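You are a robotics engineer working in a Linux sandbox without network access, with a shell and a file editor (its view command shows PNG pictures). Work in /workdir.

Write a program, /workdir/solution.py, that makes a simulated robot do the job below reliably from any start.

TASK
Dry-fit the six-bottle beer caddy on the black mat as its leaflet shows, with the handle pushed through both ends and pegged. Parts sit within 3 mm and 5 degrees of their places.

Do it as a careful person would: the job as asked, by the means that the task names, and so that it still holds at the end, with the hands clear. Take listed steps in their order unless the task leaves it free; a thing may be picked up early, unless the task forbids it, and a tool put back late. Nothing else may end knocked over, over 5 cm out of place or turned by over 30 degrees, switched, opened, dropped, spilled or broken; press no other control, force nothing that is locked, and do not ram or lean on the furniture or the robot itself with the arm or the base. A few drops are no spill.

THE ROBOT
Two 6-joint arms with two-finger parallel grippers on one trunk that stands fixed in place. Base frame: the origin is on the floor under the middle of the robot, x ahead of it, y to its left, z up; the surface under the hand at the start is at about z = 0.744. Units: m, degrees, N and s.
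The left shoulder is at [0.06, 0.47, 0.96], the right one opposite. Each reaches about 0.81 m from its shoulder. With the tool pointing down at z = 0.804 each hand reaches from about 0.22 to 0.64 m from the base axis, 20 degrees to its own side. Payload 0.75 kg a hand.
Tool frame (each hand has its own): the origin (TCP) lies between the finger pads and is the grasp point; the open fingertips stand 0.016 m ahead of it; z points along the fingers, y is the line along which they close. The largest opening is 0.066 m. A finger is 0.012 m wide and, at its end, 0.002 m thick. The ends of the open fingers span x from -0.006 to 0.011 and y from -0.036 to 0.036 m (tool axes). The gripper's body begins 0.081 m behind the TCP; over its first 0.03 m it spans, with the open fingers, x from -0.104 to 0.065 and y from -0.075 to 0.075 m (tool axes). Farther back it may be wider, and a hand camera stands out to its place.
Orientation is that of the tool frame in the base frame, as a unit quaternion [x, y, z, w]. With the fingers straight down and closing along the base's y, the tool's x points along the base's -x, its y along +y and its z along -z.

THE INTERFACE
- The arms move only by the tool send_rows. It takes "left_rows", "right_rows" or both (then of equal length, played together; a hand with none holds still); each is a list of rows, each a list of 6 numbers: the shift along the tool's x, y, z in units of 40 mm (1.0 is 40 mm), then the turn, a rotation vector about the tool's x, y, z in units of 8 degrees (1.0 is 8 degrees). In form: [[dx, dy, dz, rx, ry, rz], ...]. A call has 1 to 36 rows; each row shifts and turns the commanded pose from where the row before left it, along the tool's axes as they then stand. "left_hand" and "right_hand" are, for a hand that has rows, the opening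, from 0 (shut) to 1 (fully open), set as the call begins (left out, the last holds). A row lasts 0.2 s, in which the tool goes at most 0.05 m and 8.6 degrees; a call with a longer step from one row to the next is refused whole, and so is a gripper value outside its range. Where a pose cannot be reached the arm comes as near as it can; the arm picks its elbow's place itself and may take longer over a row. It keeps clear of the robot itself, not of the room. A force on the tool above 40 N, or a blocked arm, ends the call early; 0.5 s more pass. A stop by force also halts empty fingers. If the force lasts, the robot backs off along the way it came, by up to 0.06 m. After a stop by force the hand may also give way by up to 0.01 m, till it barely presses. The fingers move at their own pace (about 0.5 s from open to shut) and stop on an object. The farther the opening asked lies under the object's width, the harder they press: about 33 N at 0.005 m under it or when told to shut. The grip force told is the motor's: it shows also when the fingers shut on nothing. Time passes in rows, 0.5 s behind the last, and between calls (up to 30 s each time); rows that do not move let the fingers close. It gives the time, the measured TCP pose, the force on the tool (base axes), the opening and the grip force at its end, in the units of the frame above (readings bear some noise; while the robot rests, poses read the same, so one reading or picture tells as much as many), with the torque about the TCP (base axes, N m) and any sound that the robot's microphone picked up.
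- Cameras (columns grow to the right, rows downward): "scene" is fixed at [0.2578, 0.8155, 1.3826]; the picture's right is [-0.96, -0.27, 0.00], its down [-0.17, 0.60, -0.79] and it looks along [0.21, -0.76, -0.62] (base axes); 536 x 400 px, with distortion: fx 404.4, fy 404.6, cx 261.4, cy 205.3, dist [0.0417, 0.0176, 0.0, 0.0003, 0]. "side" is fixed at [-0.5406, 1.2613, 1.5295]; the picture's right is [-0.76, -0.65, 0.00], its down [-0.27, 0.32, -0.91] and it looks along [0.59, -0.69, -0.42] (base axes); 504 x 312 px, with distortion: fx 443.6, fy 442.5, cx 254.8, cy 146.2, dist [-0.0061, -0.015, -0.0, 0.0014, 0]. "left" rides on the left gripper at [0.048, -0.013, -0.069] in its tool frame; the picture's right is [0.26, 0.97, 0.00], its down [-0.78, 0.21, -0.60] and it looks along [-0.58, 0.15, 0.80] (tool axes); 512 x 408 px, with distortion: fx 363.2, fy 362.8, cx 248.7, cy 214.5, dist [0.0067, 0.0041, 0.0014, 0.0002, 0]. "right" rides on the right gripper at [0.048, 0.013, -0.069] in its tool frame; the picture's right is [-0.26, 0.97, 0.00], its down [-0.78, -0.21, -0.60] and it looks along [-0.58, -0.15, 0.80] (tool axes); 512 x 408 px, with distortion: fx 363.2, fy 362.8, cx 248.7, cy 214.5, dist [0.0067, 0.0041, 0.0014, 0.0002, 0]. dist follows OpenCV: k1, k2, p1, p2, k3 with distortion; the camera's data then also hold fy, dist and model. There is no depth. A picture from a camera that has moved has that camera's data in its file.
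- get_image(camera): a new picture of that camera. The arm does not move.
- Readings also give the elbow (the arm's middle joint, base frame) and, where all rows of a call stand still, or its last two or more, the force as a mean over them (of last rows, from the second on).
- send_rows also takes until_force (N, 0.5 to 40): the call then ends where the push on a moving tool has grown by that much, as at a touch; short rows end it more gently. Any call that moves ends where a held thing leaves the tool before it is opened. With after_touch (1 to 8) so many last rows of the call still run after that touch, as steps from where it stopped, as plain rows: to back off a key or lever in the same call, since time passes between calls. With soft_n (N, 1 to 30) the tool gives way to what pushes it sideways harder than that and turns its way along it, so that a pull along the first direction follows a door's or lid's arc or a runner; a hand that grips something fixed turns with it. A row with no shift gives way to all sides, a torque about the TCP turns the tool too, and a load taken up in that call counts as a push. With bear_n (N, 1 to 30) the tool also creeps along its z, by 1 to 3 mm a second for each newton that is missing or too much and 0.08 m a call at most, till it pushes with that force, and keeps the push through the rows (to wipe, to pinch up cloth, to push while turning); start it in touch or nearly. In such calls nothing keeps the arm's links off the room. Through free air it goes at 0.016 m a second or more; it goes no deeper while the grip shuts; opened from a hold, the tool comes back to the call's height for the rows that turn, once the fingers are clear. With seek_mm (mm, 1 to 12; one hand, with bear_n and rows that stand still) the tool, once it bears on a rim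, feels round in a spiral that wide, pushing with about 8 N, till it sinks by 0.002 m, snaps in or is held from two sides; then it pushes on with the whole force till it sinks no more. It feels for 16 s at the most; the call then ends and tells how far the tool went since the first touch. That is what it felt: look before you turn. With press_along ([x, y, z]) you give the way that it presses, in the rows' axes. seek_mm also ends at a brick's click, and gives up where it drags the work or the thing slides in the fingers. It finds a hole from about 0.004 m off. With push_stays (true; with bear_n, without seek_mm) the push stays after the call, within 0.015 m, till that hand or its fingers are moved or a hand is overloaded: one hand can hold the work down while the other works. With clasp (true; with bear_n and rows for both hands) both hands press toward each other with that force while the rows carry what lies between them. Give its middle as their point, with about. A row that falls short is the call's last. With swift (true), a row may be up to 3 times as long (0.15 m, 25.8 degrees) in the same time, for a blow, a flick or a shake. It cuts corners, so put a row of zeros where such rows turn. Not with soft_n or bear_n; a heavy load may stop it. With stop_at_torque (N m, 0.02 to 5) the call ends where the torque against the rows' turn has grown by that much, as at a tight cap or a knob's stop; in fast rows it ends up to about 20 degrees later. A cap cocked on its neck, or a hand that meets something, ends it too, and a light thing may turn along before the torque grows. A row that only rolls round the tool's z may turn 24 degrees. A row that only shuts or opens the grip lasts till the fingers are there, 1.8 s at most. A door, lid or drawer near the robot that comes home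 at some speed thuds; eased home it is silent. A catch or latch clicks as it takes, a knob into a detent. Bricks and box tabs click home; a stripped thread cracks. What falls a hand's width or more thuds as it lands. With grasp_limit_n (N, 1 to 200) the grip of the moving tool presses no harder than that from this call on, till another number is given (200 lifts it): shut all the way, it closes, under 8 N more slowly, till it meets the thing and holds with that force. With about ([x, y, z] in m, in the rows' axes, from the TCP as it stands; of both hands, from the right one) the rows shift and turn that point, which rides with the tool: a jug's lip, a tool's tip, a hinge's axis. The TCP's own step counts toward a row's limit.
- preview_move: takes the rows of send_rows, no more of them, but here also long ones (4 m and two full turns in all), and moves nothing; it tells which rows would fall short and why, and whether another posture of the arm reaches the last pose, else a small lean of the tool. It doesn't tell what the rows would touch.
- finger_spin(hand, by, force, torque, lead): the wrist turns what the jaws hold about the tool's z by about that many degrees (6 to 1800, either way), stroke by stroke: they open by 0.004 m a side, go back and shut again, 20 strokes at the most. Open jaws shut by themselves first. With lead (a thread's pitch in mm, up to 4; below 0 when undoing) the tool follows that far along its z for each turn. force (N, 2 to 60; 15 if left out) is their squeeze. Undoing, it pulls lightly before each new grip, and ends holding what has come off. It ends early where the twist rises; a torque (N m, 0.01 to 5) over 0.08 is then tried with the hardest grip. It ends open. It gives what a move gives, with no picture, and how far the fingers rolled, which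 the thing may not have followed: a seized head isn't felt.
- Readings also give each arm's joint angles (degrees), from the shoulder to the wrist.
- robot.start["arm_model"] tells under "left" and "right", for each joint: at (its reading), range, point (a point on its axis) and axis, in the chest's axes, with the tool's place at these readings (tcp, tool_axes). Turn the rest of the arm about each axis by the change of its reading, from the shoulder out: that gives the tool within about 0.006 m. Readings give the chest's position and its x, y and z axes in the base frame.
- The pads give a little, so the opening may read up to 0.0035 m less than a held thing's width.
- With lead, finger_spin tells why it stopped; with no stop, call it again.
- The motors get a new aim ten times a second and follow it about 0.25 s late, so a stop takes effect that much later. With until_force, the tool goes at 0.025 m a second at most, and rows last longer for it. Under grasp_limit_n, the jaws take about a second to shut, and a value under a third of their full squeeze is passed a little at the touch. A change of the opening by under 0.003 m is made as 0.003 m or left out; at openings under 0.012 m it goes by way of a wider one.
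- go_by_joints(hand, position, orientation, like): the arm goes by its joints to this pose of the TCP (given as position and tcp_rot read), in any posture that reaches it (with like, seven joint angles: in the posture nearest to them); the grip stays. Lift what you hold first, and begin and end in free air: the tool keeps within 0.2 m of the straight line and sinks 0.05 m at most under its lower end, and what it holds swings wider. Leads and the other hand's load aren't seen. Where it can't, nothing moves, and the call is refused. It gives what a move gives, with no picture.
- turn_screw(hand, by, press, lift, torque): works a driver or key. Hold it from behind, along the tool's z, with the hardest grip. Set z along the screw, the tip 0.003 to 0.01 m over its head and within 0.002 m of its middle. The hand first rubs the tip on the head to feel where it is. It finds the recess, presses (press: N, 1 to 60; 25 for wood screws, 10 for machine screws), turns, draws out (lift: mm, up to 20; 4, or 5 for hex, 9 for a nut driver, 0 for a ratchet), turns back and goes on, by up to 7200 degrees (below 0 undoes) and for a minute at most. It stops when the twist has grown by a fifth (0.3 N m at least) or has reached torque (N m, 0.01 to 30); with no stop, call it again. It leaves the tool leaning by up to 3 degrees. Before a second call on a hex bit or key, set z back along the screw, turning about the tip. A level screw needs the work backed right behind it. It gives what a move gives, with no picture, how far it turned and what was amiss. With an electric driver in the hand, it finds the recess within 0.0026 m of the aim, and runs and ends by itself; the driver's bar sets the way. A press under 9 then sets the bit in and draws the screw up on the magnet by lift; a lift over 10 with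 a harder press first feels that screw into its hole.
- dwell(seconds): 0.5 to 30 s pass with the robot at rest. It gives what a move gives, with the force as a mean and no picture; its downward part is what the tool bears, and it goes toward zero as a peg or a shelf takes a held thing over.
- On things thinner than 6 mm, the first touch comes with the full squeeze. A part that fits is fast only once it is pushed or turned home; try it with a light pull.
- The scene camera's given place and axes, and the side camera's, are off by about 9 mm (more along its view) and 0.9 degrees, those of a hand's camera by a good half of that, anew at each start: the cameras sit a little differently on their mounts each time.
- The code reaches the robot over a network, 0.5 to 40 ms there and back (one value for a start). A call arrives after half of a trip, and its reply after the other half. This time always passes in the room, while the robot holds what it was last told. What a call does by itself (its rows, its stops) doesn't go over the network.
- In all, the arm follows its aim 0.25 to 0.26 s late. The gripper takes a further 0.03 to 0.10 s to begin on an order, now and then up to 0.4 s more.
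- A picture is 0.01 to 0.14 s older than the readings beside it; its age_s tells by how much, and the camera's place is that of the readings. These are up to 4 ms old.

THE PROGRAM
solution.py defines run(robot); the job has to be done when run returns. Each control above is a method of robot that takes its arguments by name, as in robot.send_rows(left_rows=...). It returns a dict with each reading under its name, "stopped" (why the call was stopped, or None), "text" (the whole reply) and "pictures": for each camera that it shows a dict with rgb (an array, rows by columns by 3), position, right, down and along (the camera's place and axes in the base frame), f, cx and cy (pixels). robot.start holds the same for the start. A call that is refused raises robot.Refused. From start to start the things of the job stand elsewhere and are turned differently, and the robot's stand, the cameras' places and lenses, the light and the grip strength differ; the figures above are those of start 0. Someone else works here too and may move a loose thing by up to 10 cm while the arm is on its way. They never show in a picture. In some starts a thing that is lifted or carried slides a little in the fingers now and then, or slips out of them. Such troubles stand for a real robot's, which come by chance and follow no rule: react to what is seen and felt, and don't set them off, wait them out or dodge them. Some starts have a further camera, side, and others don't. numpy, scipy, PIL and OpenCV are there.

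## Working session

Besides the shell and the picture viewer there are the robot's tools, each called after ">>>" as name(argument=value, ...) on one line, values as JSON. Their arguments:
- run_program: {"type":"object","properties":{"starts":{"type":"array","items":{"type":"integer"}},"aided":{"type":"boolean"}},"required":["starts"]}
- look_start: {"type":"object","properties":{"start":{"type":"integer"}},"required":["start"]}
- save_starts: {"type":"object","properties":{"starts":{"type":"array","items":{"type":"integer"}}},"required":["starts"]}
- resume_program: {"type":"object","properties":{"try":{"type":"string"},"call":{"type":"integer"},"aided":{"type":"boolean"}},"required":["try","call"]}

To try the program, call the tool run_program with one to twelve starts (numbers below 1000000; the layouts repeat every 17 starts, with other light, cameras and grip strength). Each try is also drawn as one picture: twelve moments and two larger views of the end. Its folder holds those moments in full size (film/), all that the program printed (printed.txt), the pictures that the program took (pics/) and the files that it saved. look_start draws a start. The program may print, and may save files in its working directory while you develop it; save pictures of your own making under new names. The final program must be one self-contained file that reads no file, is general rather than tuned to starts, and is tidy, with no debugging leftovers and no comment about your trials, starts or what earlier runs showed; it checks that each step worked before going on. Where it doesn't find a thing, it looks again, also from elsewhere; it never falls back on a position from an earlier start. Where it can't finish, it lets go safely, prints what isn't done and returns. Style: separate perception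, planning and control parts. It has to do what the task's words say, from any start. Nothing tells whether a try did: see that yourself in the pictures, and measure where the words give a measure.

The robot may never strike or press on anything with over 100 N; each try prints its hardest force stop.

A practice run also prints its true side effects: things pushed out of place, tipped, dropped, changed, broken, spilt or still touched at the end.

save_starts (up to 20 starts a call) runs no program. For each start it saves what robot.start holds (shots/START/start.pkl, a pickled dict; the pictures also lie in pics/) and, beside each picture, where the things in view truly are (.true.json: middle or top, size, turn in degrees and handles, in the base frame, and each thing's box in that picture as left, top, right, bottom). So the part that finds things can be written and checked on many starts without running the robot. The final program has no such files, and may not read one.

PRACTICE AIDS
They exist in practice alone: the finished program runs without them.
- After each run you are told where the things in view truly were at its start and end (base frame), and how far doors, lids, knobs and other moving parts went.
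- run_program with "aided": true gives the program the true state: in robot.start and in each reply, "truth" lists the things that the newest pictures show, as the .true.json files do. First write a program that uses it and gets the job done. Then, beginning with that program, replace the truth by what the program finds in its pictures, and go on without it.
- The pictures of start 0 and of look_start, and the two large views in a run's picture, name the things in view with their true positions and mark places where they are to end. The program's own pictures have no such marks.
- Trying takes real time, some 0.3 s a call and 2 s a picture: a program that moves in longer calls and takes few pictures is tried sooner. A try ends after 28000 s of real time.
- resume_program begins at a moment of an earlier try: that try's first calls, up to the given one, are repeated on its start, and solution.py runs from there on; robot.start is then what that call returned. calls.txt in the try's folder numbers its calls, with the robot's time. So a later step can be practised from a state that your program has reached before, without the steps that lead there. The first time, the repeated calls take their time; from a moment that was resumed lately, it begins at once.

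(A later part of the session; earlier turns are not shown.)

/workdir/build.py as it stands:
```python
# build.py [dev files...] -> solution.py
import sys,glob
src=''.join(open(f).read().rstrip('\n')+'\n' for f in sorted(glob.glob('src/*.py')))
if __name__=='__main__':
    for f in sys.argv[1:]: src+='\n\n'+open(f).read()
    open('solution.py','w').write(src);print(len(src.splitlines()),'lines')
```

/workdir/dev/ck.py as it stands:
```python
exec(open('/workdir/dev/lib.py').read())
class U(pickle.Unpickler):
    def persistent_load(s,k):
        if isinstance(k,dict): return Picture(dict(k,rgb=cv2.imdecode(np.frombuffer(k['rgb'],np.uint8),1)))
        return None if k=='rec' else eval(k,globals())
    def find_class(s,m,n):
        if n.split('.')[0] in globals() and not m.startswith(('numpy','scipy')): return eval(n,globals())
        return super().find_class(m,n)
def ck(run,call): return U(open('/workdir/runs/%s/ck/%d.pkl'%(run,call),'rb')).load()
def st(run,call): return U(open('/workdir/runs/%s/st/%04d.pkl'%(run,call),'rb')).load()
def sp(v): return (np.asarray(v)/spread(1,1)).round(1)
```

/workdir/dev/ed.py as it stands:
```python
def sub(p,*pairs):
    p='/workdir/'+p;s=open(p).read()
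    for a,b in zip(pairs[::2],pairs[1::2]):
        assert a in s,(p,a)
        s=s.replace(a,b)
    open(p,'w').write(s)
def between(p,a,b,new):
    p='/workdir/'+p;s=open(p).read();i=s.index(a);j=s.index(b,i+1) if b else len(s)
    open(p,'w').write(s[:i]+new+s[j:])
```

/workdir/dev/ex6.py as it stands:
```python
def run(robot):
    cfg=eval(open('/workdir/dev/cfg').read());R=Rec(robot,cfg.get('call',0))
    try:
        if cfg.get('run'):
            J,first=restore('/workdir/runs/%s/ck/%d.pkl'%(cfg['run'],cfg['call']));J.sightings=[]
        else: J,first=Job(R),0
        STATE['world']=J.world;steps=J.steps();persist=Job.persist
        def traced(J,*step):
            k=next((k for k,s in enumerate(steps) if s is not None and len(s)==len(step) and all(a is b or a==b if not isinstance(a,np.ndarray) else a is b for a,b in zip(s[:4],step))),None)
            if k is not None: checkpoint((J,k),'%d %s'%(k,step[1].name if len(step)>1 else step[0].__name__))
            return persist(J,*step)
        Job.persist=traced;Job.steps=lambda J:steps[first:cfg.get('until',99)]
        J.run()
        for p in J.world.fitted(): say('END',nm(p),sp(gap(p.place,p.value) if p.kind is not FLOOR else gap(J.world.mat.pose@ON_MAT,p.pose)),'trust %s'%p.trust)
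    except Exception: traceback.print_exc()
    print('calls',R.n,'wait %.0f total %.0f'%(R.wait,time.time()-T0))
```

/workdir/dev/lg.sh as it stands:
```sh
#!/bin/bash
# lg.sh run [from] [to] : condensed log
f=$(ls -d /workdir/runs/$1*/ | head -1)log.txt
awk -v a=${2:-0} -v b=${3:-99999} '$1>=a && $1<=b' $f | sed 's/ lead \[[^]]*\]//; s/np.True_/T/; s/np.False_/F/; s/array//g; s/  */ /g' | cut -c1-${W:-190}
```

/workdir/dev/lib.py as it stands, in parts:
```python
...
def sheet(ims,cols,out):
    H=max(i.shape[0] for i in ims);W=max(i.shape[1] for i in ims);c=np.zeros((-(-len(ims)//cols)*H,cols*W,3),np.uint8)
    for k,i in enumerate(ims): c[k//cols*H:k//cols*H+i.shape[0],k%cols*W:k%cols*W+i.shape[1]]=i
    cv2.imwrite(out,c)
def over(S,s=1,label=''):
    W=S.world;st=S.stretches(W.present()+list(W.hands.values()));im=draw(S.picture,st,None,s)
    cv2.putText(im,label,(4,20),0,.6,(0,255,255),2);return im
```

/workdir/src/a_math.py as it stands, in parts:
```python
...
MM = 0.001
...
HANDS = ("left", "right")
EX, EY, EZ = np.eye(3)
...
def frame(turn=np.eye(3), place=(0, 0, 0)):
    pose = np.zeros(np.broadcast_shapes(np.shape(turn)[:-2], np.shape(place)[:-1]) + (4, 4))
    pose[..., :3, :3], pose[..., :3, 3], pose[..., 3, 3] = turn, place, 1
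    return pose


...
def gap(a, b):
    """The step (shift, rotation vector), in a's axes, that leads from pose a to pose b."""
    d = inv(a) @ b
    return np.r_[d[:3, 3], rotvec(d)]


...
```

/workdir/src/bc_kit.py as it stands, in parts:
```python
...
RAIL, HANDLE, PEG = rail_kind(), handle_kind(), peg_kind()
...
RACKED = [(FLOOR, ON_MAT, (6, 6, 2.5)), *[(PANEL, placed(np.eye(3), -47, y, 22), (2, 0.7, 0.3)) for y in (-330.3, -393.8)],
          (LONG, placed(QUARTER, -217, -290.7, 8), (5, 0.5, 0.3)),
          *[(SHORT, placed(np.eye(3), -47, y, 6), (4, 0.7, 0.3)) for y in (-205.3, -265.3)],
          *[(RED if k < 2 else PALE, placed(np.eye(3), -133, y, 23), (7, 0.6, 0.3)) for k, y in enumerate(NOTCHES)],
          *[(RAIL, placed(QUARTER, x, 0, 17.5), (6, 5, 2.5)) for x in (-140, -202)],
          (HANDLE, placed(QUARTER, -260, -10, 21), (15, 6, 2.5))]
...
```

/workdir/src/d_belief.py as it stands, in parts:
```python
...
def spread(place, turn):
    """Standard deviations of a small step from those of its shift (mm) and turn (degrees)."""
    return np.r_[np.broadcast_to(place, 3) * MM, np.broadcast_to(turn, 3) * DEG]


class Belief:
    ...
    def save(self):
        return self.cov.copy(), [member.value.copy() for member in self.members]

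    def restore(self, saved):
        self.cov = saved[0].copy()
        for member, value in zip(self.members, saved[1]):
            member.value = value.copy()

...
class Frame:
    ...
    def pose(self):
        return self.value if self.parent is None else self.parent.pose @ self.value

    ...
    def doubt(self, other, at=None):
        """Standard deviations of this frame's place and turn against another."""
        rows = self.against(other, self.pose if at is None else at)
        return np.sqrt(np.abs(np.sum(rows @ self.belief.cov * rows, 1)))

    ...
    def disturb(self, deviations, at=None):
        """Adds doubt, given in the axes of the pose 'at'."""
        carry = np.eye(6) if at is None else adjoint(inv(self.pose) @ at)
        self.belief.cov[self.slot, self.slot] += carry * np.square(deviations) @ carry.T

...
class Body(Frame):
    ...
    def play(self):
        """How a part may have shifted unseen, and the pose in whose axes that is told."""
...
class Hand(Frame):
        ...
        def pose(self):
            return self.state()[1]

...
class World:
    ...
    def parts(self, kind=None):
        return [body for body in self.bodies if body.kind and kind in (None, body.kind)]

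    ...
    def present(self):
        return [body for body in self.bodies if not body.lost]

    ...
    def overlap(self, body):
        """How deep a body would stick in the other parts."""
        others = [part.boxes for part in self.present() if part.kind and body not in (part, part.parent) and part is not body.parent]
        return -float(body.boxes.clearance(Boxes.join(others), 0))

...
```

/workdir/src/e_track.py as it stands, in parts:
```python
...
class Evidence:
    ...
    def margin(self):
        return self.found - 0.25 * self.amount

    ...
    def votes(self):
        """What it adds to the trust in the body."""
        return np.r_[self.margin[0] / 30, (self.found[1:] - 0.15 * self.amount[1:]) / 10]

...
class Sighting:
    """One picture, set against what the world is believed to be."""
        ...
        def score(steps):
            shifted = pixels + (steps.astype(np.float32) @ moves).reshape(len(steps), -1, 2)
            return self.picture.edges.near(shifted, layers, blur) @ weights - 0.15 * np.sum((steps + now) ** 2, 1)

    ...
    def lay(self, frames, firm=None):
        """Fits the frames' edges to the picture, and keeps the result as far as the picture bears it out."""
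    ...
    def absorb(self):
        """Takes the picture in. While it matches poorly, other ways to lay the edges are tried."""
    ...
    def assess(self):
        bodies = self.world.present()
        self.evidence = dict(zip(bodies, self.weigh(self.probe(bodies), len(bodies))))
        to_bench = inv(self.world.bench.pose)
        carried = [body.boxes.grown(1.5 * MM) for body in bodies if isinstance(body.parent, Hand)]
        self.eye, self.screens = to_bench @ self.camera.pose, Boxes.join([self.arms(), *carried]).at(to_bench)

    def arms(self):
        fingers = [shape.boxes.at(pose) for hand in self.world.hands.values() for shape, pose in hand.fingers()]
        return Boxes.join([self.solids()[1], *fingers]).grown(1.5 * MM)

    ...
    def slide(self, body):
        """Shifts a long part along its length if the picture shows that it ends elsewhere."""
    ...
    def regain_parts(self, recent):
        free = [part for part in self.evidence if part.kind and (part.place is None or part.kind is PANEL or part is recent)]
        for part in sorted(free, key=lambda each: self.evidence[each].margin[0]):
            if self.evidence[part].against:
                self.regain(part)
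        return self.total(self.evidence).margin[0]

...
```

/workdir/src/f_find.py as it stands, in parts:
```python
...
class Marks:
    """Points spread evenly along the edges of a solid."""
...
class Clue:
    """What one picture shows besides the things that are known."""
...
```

```bash
cd /workdir && ls runs/*/st 2>/dev/null | awk '/:/{print} !/:/{n++} END{print n}'; cat dev/lib.py | head -40; cat > dev/t_slide2.py <<'EOF'
exec(open('/workdir/dev/ck.py').read())
run=sys.argv[1]
for f in sorted(glob.glob('runs/%s/st/*.pkl'%run)):
    c=int(f[-8:-4]);W,name,pic,recent=st(run,c)
    if recent is None or not recent.may_slide or recent.lost or name not in HANDS: continue
    S=Sighting(W,name,pic);S.absorb();S.regain_parts(recent);b=recent
    clue = Clue(S.picture, S.camera.pose, S.arms(), [each for each in W.present() if each is not b])
    steps = frame(place=np.outer(np.arange(-50, 51) * 2 * MM, EX))
    out=[]
    for red in (None,b.kind.red):
        sc = clue.score(Marks(b.shape.edges, b.shape.soft, 1200), b.pose @ steps, 2.5, red)
        out.append((int(sc[48:53].max()),int(sc.max()),int((np.argmax(sc)-50)*2)))
    if max(o[1]-o[0] for o in out)>12: print(c,name,b.kind.name,'held' if isinstance(b.parent,Hand) else '',out,S.evidence[b].amount.round(0),S.evidence[b].support.round(2))
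EOF
python3 build.py dev/trace.py dev/ex6.py; (python3 dev/t_slide2.py 021_start9 &  python3 dev/t_slide2.py 021_start1; wait)
```

```text
runs/021_start1/st:
runs/021_start9/st:
104
import time,sys,json,glob,pickle,os
for f in sorted(glob.glob('/workdir/src/*.py')): exec(compile(open(f).read(),f,'exec'))
np.set_printoptions(precision=3,suppress=True,linewidth=170)
def loaddata(f):
    f=f[:-4] if f.endswith('.png') else f
    d=json.load(open(f+'.json'));d['rgb']=cv2.imread(f+'.png')[...,::-1].copy();return d
def draw(pic,st,wt=None,s=1):
    im=cv2.resize(pic.rgb[...,::-1].astype(np.uint8),None,fx=s,fy=s,interpolation=cv2.INTER_CUBIC)
    for i in range(len(st.pixel)):
        t=st.normal[i,::-1]*[1,-1]*st.length[i]*0.3;c=(0,255,0) if wt is None or wt[i]>0.3 else (255,0,255)
        a,b=[tuple(np.round((((st.pixel[i]+k*t)+0.5)*s-0.5)*16).astype(int)) for k in(1,-1)]
        cv2.line(im,a,b,c,1,cv2.LINE_AA,4)
    return im
def wire(im,pic,cam,boxes,col=(0,255,255),s=1):
    C=np.array(np.meshgrid([-1,1],[-1,1],[-1,1],indexing='ij')).reshape(3,-1).T
    for T,h in zip(boxes.poses,boxes.halves):
        P=apply(T,C*h)
        for i in range(8):
            for b in (1,2,4):
                if i&b: continue
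                L=local(cam,np.linspace(P[i],P[i|b],30));L=L[(L[:,2]>0.02)&(np.abs(L[:,:2]).max(1)<1.2*L[:,2])]
                if len(L)>1: cv2.polylines(im,[np.round((pic.project(L)+.5)*s*16-8).astype(np.int32)],False,col,1,cv2.LINE_AA,4)
    return im
def sheet(ims,cols,out):
    H=max(i.shape[0] for i in ims);W=max(i.shape[1] for i in ims);c=np.zeros((-(-len(ims)//cols)*H,cols*W,3),np.uint8)
    for k,i in enumerate(ims): c[k//cols*H:k//cols*H+i.shape[0],k%cols*W:k%cols*W+i.shape[1]]=i
    cv2.imwrite(out,c)
def over(S,s=1,label=''):
    W=S.world;st=S.stretches(W.present()+list(W.hands.values()));im=draw(S.picture,st,None,s)
    cv2.putText(im,label,(4,20),0,.6,(0,255,255),2);return im
3176 lines
6 right handle  [(-63, -41, 52), (-63, -41, 52)] [900.  18. 873.   9.] [-0.01  0.02 -0.01  0.01]
5 right handle  [(99, 136, -8), (99, 136, -8)] [999.  56. 883.  60.] [0.37 0.21 0.38 0.39]
233 left pale slat  [(314, 327, -30), (314, 327, -30)] [934.   2. 888.  44.] [0.63 0.75 0.62 0.72]
273 right red slat held [(0, 0, -30), (14, 28, -58)] [485.  18. 435.  31.] [0.47 0.74 0.44 0.74]
275 right red slat held [(2, 2, 14), (7, 54, -62)] [767.  41. 688.  38.] [0.49 0.71 0.46 0.69]
282 left red slat held [(-8, 0, -100), (73, 108, 14)] [474.  37. 409.  28.] [0.33 0.36 0.32 0.45]
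286 right red slat held [(-23, 0, 26), (-80, 0, 26)] [470.  29. 423.  18.] [-0.02 -0.06 -0.02 -0.05]
289 right red slat held [(-6, 0, 18), (-31, 0, 18)] [463.  30. 414.  19.] [ 0.01  0.12 -0.    0.14]
299 left red slat held [(-55, 0, 50), (-186, 0, 50)] [320.  13. 282.  25.] [-0.   -0.11  0.02 -0.16]
301 left red slat held [(-13, 7, -12), (-115, -26, 100)] [326.   6. 225.  95.] [-0.06 -0.1  -0.04 -0.08]
305 left red slat held [(0, 55, -92), (161, 244, -52)] [394.  40. 279.  75.] [ 0.06 -0.14  0.08  0.11]
306 left red slat held [(47, 75, -98), (254, 296, -98)] [508.  41. 365. 102.] [ 0.33 -0.07  0.36  0.38]
```

```bash
cd /workdir && cat > /tmp/e.py <<'EOF'
exec(open('/workdir/dev/ed.py').read())
between('src/e_track.py','    def slide(self, body):','    def regain_parts(self, recent):','''    def slide(self, body):
        """Shifts a long part along its length if the picture shows that it ends elsewhere."""
        clue = Clue(self.picture, self.camera.pose, self.arms(), [each for each in self.world.present() if each is not body])
        steps = frame(place=np.outer(np.arange(-50, 51) * 2 * MM, EX))
        scores = clue.score(Marks(body.shape.edges, body.shape.soft, 1200), body.pose @ steps, 2.5)
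        if scores.max() < max(scores[48:53].max(), 0) + 25:
            return
        saved, before = self.belief.save(), self.evidence[body]
        body.value = body.value @ steps[np.argmax(scores)]
        body.disturb(spread((5, 0.5, 0.5), 0.3))
        self.lay([body])
        self.assess()
        after = self.evidence[body]
        if after.support[0] > 0.3 and after.margin[0] > before.margin[0] + 10 and not after.against:
            self.refound.append(body)
        else:
            self.belief.restore(saved)
            self.assess()

''')
EOF
python3 /tmp/e.py; sed -n '/def slide/,/def regain_parts/p' src/e_track.py | tail -8; cat dev/ed.py; python3 dev/t_slide.py
```

```text
        after = self.evidence[body]
        if after.support[0] > 0.3 and after.margin[0] > before.margin[0] + 10 and not after.against:
            self.refound.append(body)
        else:
            self.belief.restore(saved)
            self.assess()

    def regain_parts(self, recent):
def sub(p,*pairs):
    p='/workdir/'+p;s=open(p).read()
    for a,b in zip(pairs[::2],pairs[1::2]):
        assert a in s,(p,a)
        s=s.replace(a,b)
    open(p,'w').write(s)
def between(p,a,b,new):
    p='/workdir/'+p;s=open(p).read();i=s.index(a);j=s.index(b,i+1) if b else len(s)
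    open(p,'w').write(s[:i]+new+s[j:])
638 handle [0. 0. 0. 0. 0. 0.] [ 4.318  2.116 14.068  3.335] [ 4.318  2.116 14.068  3.335] 0.34 s [32. 21. 33. 37. 37. 41. 39. 52. 43. 55. 82. 58. 39. 46. 31. 48. 41. 40. 44. 37. 28.] 82.0 0
640 handle [0. 0. 0. 0. 0. 0.] [ 3.305  0.    10.338  3.634] [ 3.305  0.    10.338  3.634] 0.30 s [31. 79. 49. 80. 50. 80. 55. 82. 62. 82. 70. 64. 80. 60. 82. 54. 66. 15. 39. 33. 53.] 84.0 54
669 handle [61.3 -0.   0.2 -0.3 -0.2 -0. ] [ 6.075 -0.082 25.542  0.065] [ 8.525  2.635 30.429  1.483] 0.32 s [ 92.  93. 103. 105. 111. 117. 122. 119. 122. 125. 122. 133. 131. 135. 135. 133. 166. 131.  88.  99.  69.] 182.0 62
671 handle [61.4  0.1  0.4 -0.3  0.   0. ] [ 8.373  0.    32.391  1.213] [ 8.775  3.593 31.898  1.275] 0.31 s [224. 223. 247. 240. 260. 230. 265. 245. 265. 259. 271. 266. 259. 267. 239. 233. 220. 194. 133. 131. 120.] 312.0 62
638 top rail [0. 0. 0. 0. 0. 0.] [10.59   4.347 32.13   2.038] [10.59   4.347 32.13   2.038] 0.28 s [ 39.  45.  38.  38.  51.  41.  53.  57.  70.  78. 124.  72.  78.  62.  56.  69.  46.  27.  17.   1.   7.] 124.0 0
640 top rail [0. 0. 0. 0. 0. 0.] [14.039  2.484 44.361  5.635] [14.039  2.484 44.361  5.635] 0.28 s [158. 153. 168. 160. 152. 162. 138. 122. 122. 120. 194. 110. 105.  84.  91.  80.  44.  37.  32.  -2. -17.] 194.0 0
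585 top rail [0. 0. 0. 0. 0. 0.] [ 7.708  1.713 13.621 12.983] [ 7.708  1.713 13.621 12.983] 0.29 s [ -8.  -2. -13. -24. -26. -68. -56. -60. -24. -15.  91.  -3.   3.   4. -27. -30. -30. -40. -43. -38. -32.] 91.0 0
```

```bash
cd /workdir && cat > /tmp/e.py <<'EOF'
exec(open('/workdir/dev/ed.py').read())
sub('src/e_track.py','after.margin[0] > before.margin[0] + 10 and','after.votes[:2].sum() > before.votes[:2].sum() + 1 and')
EOF
python3 /tmp/e.py; W=260 dev/lg.sh 021_start1 0 30 | grep -v travel | cut -c1-260 | head -60
```

```text
 0 5 CHECKPOINT 0 survey 0
 0 5 regain -> ('pale_slat0', False)
 0 5 inspect pale_slat2 trust [3. 0.]
 0 5 best -> left promise 0.96
 3 8 look -> left red_slat0 71/0.95 red_slat1 691/0.62 pale_slat1 1346/0.71 pale_slat2 1149/0.65 pale_slat3 873/0.75
 3 8 inspect -> trust [3. 3.]
 3 8 inspect handle0 trust [0. 0.]
 3 9 best -> right promise 3.15
 6 11 regain -> ('handle0', False)
 6 11 look -> right floor0 95/0.64 top_rail0 437/0.68 top_rail1 1405/0.55 handle0 899/-0.01!
 6 11 inspect -> trust [-1. -0.24]
 6 11 seek handle0
 6 15 best -> [389. -36. 772.] x[-0. 1. 0.02] z[ 0.35 -0.01 0.94] score 243 wit 1 [(-5, 92), (3, 95), (22, 514), (87, 444), (0, 0), (64, 290)]
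 6 15 inspect handle0 trust [0. 0.]
 6 16 best -> right promise 0.82
 8 19 look -> right floor0 626/0.74 red_slat0 159/0.66 top_rail0 1500/0.56 top_rail1 1279/0.58
 8 19 inspect -> trust [0. 0.]
 8 23 best -> [297. 15. 761.] x[ 0.07 -1. 0.01] z[-1. -0.07 -0. ] score 335 wit 1 [(17, 89), (0, 102), (4, 39), (0, 0), (0, 0), (98, 825), (124, 553)]
 8 23 inspect handle0 trust [0. 0.]
 8 23 best -> left promise 1.36
 10 26 look -> left red_slat0 138/0.58 top_rail0 382/0.72 top_rail1 899/0.65
 10 26 inspect -> trust [0. 0.]
 10 31 best -> [298. 15. 762.] x[ 0.07 -1. -0. ] z[-1. -0.07 -0.06] score 657 wit 2 [(14, 88), (0, 100), (4, 39), (0, 0), (0, 0), (85, 737), (119, 544), (247, 859)]
 10 31 inspect handle0 trust [1. 0.]
 10 32 best -> left promise 0.95
 11 34 look -> left red_slat0 137/0.48 top_rail0 393/0.40 top_rail1 899/0.51 handle0 969/0.53
 11 34 inspect -> trust [3. 2.99]
 11 34 seek -> (False, '[297. 13. 761.] x[ 0.07 -1. 0. ] z[-1. -0.07 -0.03]')
 11 34 seek pale_slat0
 11 40 best -> [350. 15. 792.] x[-0.07 -0.99 -0.13] z[-0.66 -0.05 0.75] score 760 wit 2 [(-14, 110), (-17, 135), (-66, 443), (-106, 721), (0, 0), (-106, 695), (62, 727), (449, 1493), (453, 1510)]
 11 40 inspect pale_slat0 trust [0. 0.]
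 11 41 best -> left promise 1.23
 13 44 look -> left floor0 250/0.80 top_rail0 690/0.67 top_rail1 1256/0.71 handle0 848/0.40
 13 44 inspect -> trust [0. 0.]
 13 53 best -> [351. 25. 793.] x[-0.07 -0.99 -0.13] z[-0.66 -0.06 0.75] score 556 wit 2 [(-13, 102), (-18, 133), (-73, 445), (-118, 780), (0, 0), (-105, 672), (56, 746), (470, 1438), (457, 1447), (-214, 1220)]
 13 53 inspect pale_slat0 trust [0. 0.]
 13 54 best -> left promise 1.05
 15 57 look -> left floor0 1226/0.61 red_slat0 339/0.67 red_slat1 250/0.66 top_rail0 1127/0.57 top_rail1 1346/0.57 handle0 746/0.37
 15 57 inspect -> trust [0. 0.]
 15 66 best -> [351. 25. 793.] x[-0.07 -0.99 -0.13] z[-0.66 -0.06 0.75] score 452 wit 2 [(-13, 103), (-19, 138), (-71, 429), (-117, 779), (0, 0), (-109, 691), (50, 727), (431, 1431), (480, 1432), (-218, 1241), (-127, 875)]
 15 66 inspect pale_slat0 trust [0. 0.]
 15 67 best -> left promise 0.93
 17 71 look -> left floor0 787/0.73 top_rail0 1041/0.58 top_rail1 1315/0.73 handle0 653/0.35
 17 71 inspect -> trust [0. 0.]
 17 80 best -> [351. 25. 793.] x[-0.06 -0.99 -0.13] z[-0.66 -0.05 0.75] score 294 wit 2 [(-13, 100), (-18, 135), (-83, 476), (-111, 781), (0, 0), (-116, 729), (30, 728), (475, 1449), (502, 1472), (-216, 1251), (-135, 893), (-201, 1385)]
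```

```bash
cd /workdir && cat > /tmp/t.py <<'EOF'
exec(open('/workdir/dev/ck.py').read())
ims=[]
for c in (6,11):
    W,name,pic,recent=st('021_start1',c)
    h=W.parts(HANDLE)[0];print(sp(h.doubt(W.bench)),sp(gap(W.bench.pose@RACKED[-1][1],h.pose)))
    S=Sighting(W,name,pic);S.absorb();ims.append(over(S,1.5,str(c)))
    print(sp(h.doubt(W.bench)),sp(gap(W.bench.pose@RACKED[-1][1],h.pose)), sp(W.cameras[name].doubt(W.bench)))
sheet(ims,2,'v/a.png')
EOF
python3 /tmp/t.py
```

```text
[11.1  1.5  0.3  0.2  0.2  0.6] [ 4.   4.6  0.   0.  -0.  -0.4]
[11.1  1.5  0.3  0.2  0.2  0.6] [ 4.   4.7  0.   0.  -0.  -0.4] [0.7 0.8 0.7 0.1 0.1 0.1]
[1.5 1.5 1.5 1.  1.  1. ] [  27.4   -5.5    0.9    4.6 -128.8 -121.8]
[0.6 0.5 0.6 0.8 0.4 0.3] [  25.2   -4.6    0.     4.5 -127.2 -123.1] [0.5 0.6 0.6 0.1 0.1 0.1]
```

View /workdir/v/a.png

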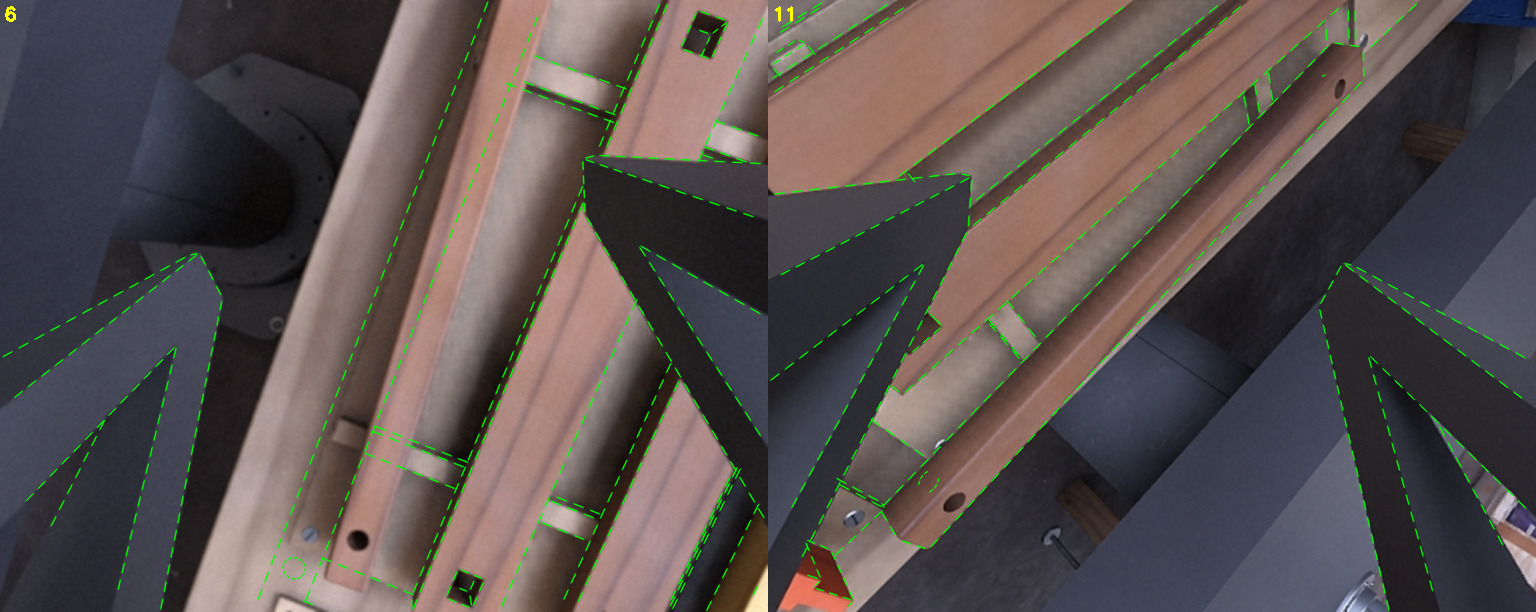

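```bash
cd /workdir && cat > /tmp/t.py <<'EOF'
exec(open('/workdir/dev/ck.py').read())
for seed in range(6):
    W,name,pic,recent=st('021_start1',6)
    h=W.parts(HANDLE)[0]
    S=Sighting(W,name,pic);S.absorb();S.rng=np.random.default_rng(seed)
    h.disturb(*h.play());t=time.time();r=S.lay([h]);S.assess()
    print(r,sp(gap(W.bench.pose@RACKED[-1][1],h.pose)),S.evidence[h].amount,S.evidence[h].support,W.overlap(h),time.time()-t)
EOF
python3 /tmp/t.py; cat src/c_view.py
```

```text
True [24.2 -5.1 -0.   0.  -0.   3.9] [882.182  39.597 825.029  17.556] [0.234 0.799 0.197 0.668] -0.0 0.05949234962463379
True [24.2 -4.9 -0.   0.  -0.   4. ] [882.139  39.593 825.045  17.501] [0.224 0.785 0.187 0.676] -0.0 0.07247161865234375
True [24.2 -5.  -0.   0.  -0.   4. ] [882.165  39.593 825.029  17.542] [0.223 0.786 0.186 0.661] -0.0 0.05437326431274414
True [24.2 -5.  -0.   0.  -0.   3.9] [882.17   39.596 825.032  17.542] [0.226 0.795 0.189 0.667] -0.0 0.05738496780395508
True [24.2 -5.  -0.   0.  -0.   4. ] [882.157  39.594 825.034  17.529] [0.219 0.784 0.182 0.663] -0.0 0.056191205978393555
True [24.2 -5.  -0.   0.  -0.   3.9] [882.164  39.595 825.035  17.534] [0.225 0.795 0.188 0.67 ] -0.0 0.05474257469177246


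# ---------------------------------------------------------------- perception: one picture

class Picture:
    """A camera picture with its lens, and what can be measured in it."""

    def __init__(self, data):
        self.rgb = np.asarray(data["rgb"], np.float32)
        self.size = np.array(self.rgb.shape[1::-1])
        self.given = np.array([[data["f"], data.get("fy", data["f"])], [data["cx"], data["cy"]]], float)
        self.focal, self.centre = self.given
        self.dist = np.array(data.get("dist", np.zeros(5)), float)
        axes = np.c_[data["right"], data["down"], data["along"]]
        self.told = frame(Rotation.from_matrix(axes).as_matrix(), data["position"])
        self.smooth = cv2.GaussianBlur(self.rgb, (0, 0), 0.6)

    def set_lens(self, errors):
        self.focal, self.centre = self.given[0] * (1 + errors[0]), self.given[1] + errors[1:]

    def project(self, points):
        """Pixels of points given in the camera's axes."""
        xy = np.clip(points[..., :2] / np.maximum(points[..., 2:], 1e-3), -2, 2)
        x, y = xy[..., 0], xy[..., 1]
        k1, k2, p1, p2, k3 = self.dist
        r2 = x * x + y * y
        radial = 1 + np.minimum(r2, 1.2) * (k1 + np.minimum(r2, 1.2) * (k2 + np.minimum(r2, 1.2) * k3))
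        u = x * radial + 2 * p1 * x * y + p2 * (r2 + 2 * x * x)
        v = y * radial + p1 * (r2 + 2 * y * y) + 2 * p2 * x * y
        return np.stack([u, v], -1) * self.focal + self.centre

    def rays(self, pixels):
        """Directions, in the camera's axes, in which pixels look."""
        ray = np.concatenate([(pixels - self.centre) / self.focal, np.ones_like(pixels[..., :1])], -1)
        for _ in range(4):
            ray[..., :2] += (pixels - self.project(ray)) / self.focal
        return ray

    def inside(self, pixels, margin=3):
        return np.all((pixels >= margin) & (pixels <= self.size - 1 - margin), -1)

    def flow(self, points):
        """How pixels move with points (camera's axes): n x 2 x 3."""
        out = np.zeros((len(points), 2, 3))
        out[:, 0, 0] = out[:, 1, 1] = 1
        out[:, :, 2] = -points[:, :2] / points[:, 2:]
        return out * self.focal[:, None] / points[:, 2, None, None]

    def sample(self, pixels, image=None):
        image = self.smooth if image is None else image
        flat = pixels.reshape(-1, 2).astype(np.float32)
        flat = np.vstack([flat, np.zeros((-len(flat) % 256 + 256, 2), np.float32)]).reshape(-1, 256, 2)
        out = cv2.remap(image, flat, None, cv2.INTER_LINEAR, borderMode=cv2.BORDER_REPLICATE)
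        out = out.reshape(flat.shape[0] * 256, -1)
        return out[:pixels.size // 2].reshape(*pixels.shape[:-1], out.shape[1])

    def steps(self, pixels, normals, lengths, reach):
        """Colour steps across short stretches of edge: offsets (n x k) and how telling each is."""
        across = np.arange(-reach - 2, reach + 2.01, 0.5)
        along = np.linspace(-0.4, 0.4, 7)[:, None] * lengths[:, None, None]
        tangents = normals[:, ::-1] * [1, -1]
        grid = (pixels[:, None, None] + along[..., None] * tangents[:, None, None]
                + across[:, None] * normals[:, None, None])
        colour = self.sample(grid).mean(1)
        rise = norm(colour[:, 2:] - colour[:, :-2])
        strength = rise / (12 + 0.25 * norm(colour[:, 1:-1]))
        a, b, c = rise[:, :-2], rise[:, 1:-1], rise[:, 2:]
        peak = np.where((b > a) & (b >= c), strength[:, 1:-1], 0)
        offset = across[2:-2] + 0.25 * (a - c) / np.minimum(a - 2 * b + c, -1e-6)
        best = np.argsort(-peak, 1)[:, :max(3, int(reach * 0.7))]
        peak = np.take_along_axis(peak, best, 1)
        return np.take_along_axis(offset, best, 1), peak ** 2 / (peak ** 2 + 0.1 ** 2)

    @cached_property
    def edges(self):
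        image = cv2.GaussianBlur(self.rgb, (0, 0), 0.9)
        gx, gy = (cv2.Sobel(image, -1, *d, scale=0.125) for d in ((1, 0), (0, 1)))
        xx, yy, xy = (cv2.GaussianBlur(np.sum(g, 2), (0, 0), 0.8) for g in (gx * gx, gy * gy, gx * gy))
        angle = 0.5 * np.arctan2(2 * xy, xx - yy)
        rise = np.sqrt(np.hypot(xx - yy, 2 * xy))
        pixels = np.dstack(np.meshgrid(*[np.arange(n, dtype=np.float32) for n in self.size]))
        step = np.dstack([np.cos(angle), np.sin(angle)])
        ridge = np.all([rise >= cv2.remap(rise, pixels + s * step, None, cv2.INTER_LINEAR) for s in (1, -1)], 0)
        strength = rise / (12 + 0.25 * norm(image))
        return Edges(ridge * strength ** 2 / (strength ** 2 + 0.09 ** 2), angle)

    @cached_property
    def redness(self):
        """From -1 to 1: whether a pixel has the red of the painted parts."""
        red, green, blue = np.moveaxis(np.log(self.smooth + 4), 2, 0)
        return np.clip((red - 1.5 * green + 0.5 * blue - 0.43) / 0.12, -1, 1)


class Edges:
    """The thin edges of a picture: their strength, and the direction of their normal."""

    TURNS = 8

    def __init__(self, strength, angle):
        self.strength, self.angle, self.maps = strength, angle, {}

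    def layers(self, normals):
        return np.round(np.arctan2(normals[..., 1], normals[..., 0]) * self.TURNS / np.pi).astype(np.int32) % self.TURNS

    def near(self, pixels, layers, blur):
        """How much more edge of a direction lies near each pixel than is usual there; nought outside the picture."""
        if blur not in self.maps:
            self.maps[blur] = np.array([self.layer(k * np.pi / self.TURNS, blur) for k in range(self.TURNS)])
        maps = self.maps[blur]
        u = np.clip(pixels[..., 0] + 1.5, 0, maps.shape[2] - 1).astype(np.int32)
        v = np.clip(pixels[..., 1] + 1.5, 0, maps.shape[1] - 1).astype(np.int32)
        return maps.ravel()[(layers * maps.shape[1] + v) * maps.shape[2] + u]

    def layer(self, angle, blur):
        along = self.strength * np.exp((np.cos(2 * (self.angle - angle)) - 1) * 7)
        near = cv2.GaussianBlur(along.astype(np.float32), (0, 0), blur) * blur * 2.3
        near = near / (0.7 + 0.3 * near)
        return np.pad(near - 0.7 * cv2.blur(near, (41, 41)), 1)


class Stretches:
    """The short stretches of edge that solids show to a camera."""

    def __init__(self, picture, camera, solids, wanted, screens, spacing=12, margin=3):
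        """solids: (shape, pose) pairs; wanted: whose edges to take; screens: boxes that also hide things."""
        eye = camera[:3, 3]
        parts = [self.cut(picture, camera, index, *solids[index], spacing, margin) for index in wanted]
        self.owner, self.edge, self.point, self.pixel, self.normal, self.length, lift = (
            np.concatenate(column) for column in zip(*parts))
        probe = self.point + lift * 0.15 * MM
        back = unit(eye - probe)
        clear = np.isinf(screens.entry(eye, probe + back * 2 * MM))
        for index, (shape, pose) in enumerate(solids):
            rows = np.flatnonzero(clear & (norm(np.cross(back, apply(pose, shape.middle) - eye)) < shape.radius))
            if len(rows):
                ends = probe[rows] + back[rows] * np.where(self.owner[rows] == index, 0.4 * MM, 2 * MM)[:, None]
                clear[rows] = np.isinf(shape.entry(local(pose, eye), local(pose, ends)))
        self.keep(clear)

    @staticmethod
    def cut(picture, camera, index, shape, pose, spacing, margin):
        to_camera = inv(camera) @ pose
        sight = unit(local(pose, camera[:3, 3]) - shape.edges[:, :2].mean(1))
        facing = np.einsum("ij,ikj->ik", sight, shape.edges[:, 2:]) > 0
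        outline = facing[:, 0] != facing[:, 1]
        edge = np.flatnonzero(np.where(shape.soft, outline, facing.any(1)))
        a, b = (apply(to_camera, shape.edges[edge, k]) for k in (0, 1))
        front = np.maximum(a[:, 2], b[:, 2]) > 0.03
        edge, a, b = edge[front], a[front], b[front]
        cut = np.clip((0.02 - a[:, 2]) / np.where(a[:, 2] == b[:, 2], 1e-9, b[:, 2] - a[:, 2]), 0, 1)
        s0, s1 = np.where(a[:, 2] < 0.02, cut, 0), np.where(b[:, 2] < 0.02, cut, 1)
        p0, p1 = a + s0[:, None] * (b - a), a + s1[:, None] * (b - a)
        span = norm(p1[:, :2] / p1[:, 2:] - p0[:, :2] / p0[:, 2:]) * picture.focal[0]
        count = np.where(span > 3.5, np.ceil(span / spacing), 0).astype(int)
        row = np.repeat(np.arange(len(edge)), count)
        even = (np.arange(len(row)) - np.repeat(np.cumsum(count) - count, count) + 0.5) / count[row]
        true = even * p0[row, 2] / (even * p0[row, 2] + (1 - even) * p1[row, 2])
        point = p0[row] + true[:, None] * (p1 - p0)[row]
        pixel = picture.project(point)
        tangent = unit(picture.project(point + 1e-4 * unit(b - a)[row]) - pixel)
        ok = picture.inside(pixel, margin)
        row, edge = row[ok], edge[row[ok]]
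        lift = unit(shape.edges[edge, 2] + shape.edges[edge, 3]) @ pose[:3, :3].T
        return (np.full(len(row), index), edge, apply(camera, point[ok]), pixel[ok],
                tangent[ok, ::-1] * [1, -1], span[row] / count[row], lift)

    def __len__(self):
        return len(self.pixel)

    def add(self, **columns):
        vars(self).update(columns)

    def keep(self, mask):
        self.add(**{name: column[mask] for name, column in vars(self).items()})

    def crowded(self, within=2.5):
        """Marks stretches that run so close beside another that the picture merges them."""
        pairs = cKDTree(self.pixel).query_pairs(7, output_type="ndarray")
        i, j = pairs.T
        apart = np.abs(np.sum((self.pixel[j] - self.pixel[i]) * self.normal[i], 1))
        close = ((np.abs(np.sum(self.normal[i] * self.normal[j], 1)) > 0.96) & (apart < within) & (apart > 0.6))
        out = np.zeros(len(self.pixel), bool)
        out[pairs[close].ravel()] = True
        return out
```

```bash
cd /workdir && cat >> /tmp/t.py <<'EOF'
im=over(S,3);raw=cv2.resize(S.picture.rgb[...,::-1].astype(np.uint8),None,fx=3,fy=3,interpolation=cv2.INTER_CUBIC)
sheet([im[300:1224,560:1100],raw[300:1224,560:1100]],2,'v/a.png')
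EOF
python3 /tmp/t.py >/dev/null; grep -n "rounded\|soft" src/b_shape.py
```

```text
177:    def __init__(self, prisms, marks=(), rounded=False, boxes=None):
187:        self.soft = (bend > (0.6 if rounded else 0.85)) & (np.arange(len(bend)) < len(edges))
```

View /workdir/v/a.png

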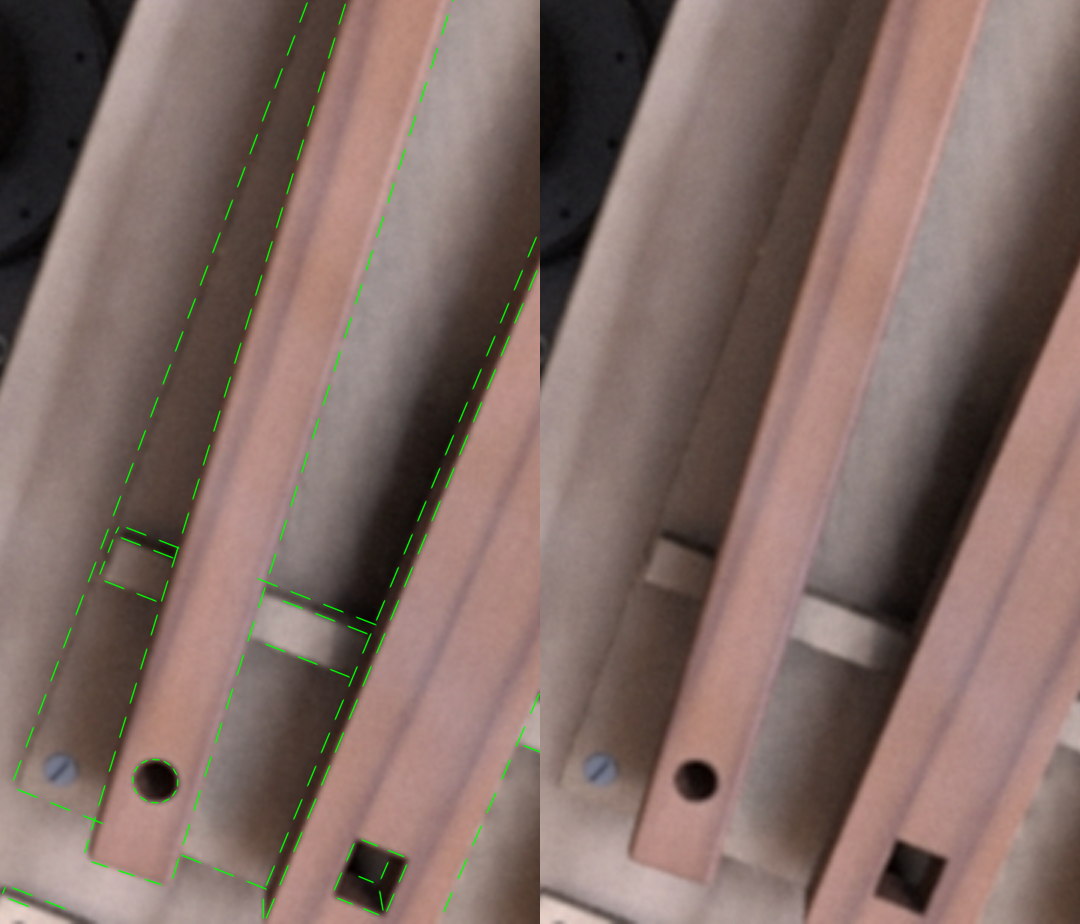

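```bash
cd /workdir && for k in handle0 top_rail. pale_slat. red_slat. end_panel. long_divider0 short_divider. peg. floor0; do cat runs/*/log.txt | grep "look ->" | grep -o " $k [0-9]*/[-0-9.]*" | awk -v k=$k '{split($2,a,"/"); if(a[1]>150 || (k=="peg." && a[1]>60)) print a[2]}' | sort -n | awk -v k=$k '{v[NR]=$1} END{print k,NR,v[int(NR*.05)+1],v[int(NR*.15)+1],v[int(NR*.3)+1],v[int(NR*.5)+1],v[int(NR*.8)+1]}'; done; sed -n 170,200p src/b_shape.py
```

```text
handle0 103 0.01 0.19 0.36 0.42 0.51
top_rail. 460 0.43 0.48 0.52 0.57 0.66
pale_slat. 750 0.11 0.45 0.56 0.63 0.71
red_slat. 396 0.31 0.50 0.59 0.65 0.71
end_panel. 926 0.36 0.44 0.49 0.52 0.59
long_divider0 359 0.31 0.48 0.54 0.57 0.64
short_divider. 540 0.48 0.52 0.57 0.60 0.69
peg. 90 0.41 0.50 0.58 0.63 0.74
floor0 555 0.45 0.53 0.57 0.61 0.69
        enters = np.minimum(t0, t1).max(2)
        return np.where((enters > 0) & (enters < np.minimum(np.maximum(t0, t1).min(2), 1)), enters, np.inf).min(0)


class Shape:
    """A solid made of prisms, with the edges that a camera may see of it."""

    def __init__(self, prisms, marks=(), rounded=False, boxes=None):
        self.prisms = prisms
        self.boxes = boxes or Boxes.join([Boxes.around(p) for p in prisms])
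        edges = np.vstack([p.edges() for p in prisms])
        self.low, self.high = edges[:, :2].min((0, 1)), edges[:, :2].max((0, 1))
        self.middle, self.radius = (self.low + self.high) / 2, norm(self.high - self.low) / 2
        if len(prisms) > 1:
            edges = edges[self.creased(edges)]
        self.edges = np.vstack([edges, *marks])
        bend = np.sum(self.edges[:, 2] * self.edges[:, 3], 1)
        self.soft = (bend > (0.6 if rounded else 0.85)) & (np.arange(len(bend)) < len(edges))

    def creased(self, edges):
        """Tells true edges from the seams between prisms."""
        across = np.cross(unit(edges[:, 1] - edges[:, 0]), edges[:, 2])
        angle = (np.arange(72) + 0.5)[:, None, None] * 5 * DEG
        ring = edges[:, :2].mean(1) + 2e-5 * (np.cos(angle) * edges[:, 2] + np.sin(angle) * across)
        filled = np.sum(self.distance(ring.reshape(-1, 3)).reshape(72, -1) < 0, 0)
        return (filled != 36) & (filled != 72)

    def distance(self, points):
        return np.min([p.distance(points) for p in self.prisms], 0)

    def entry(self, eye, points):
```

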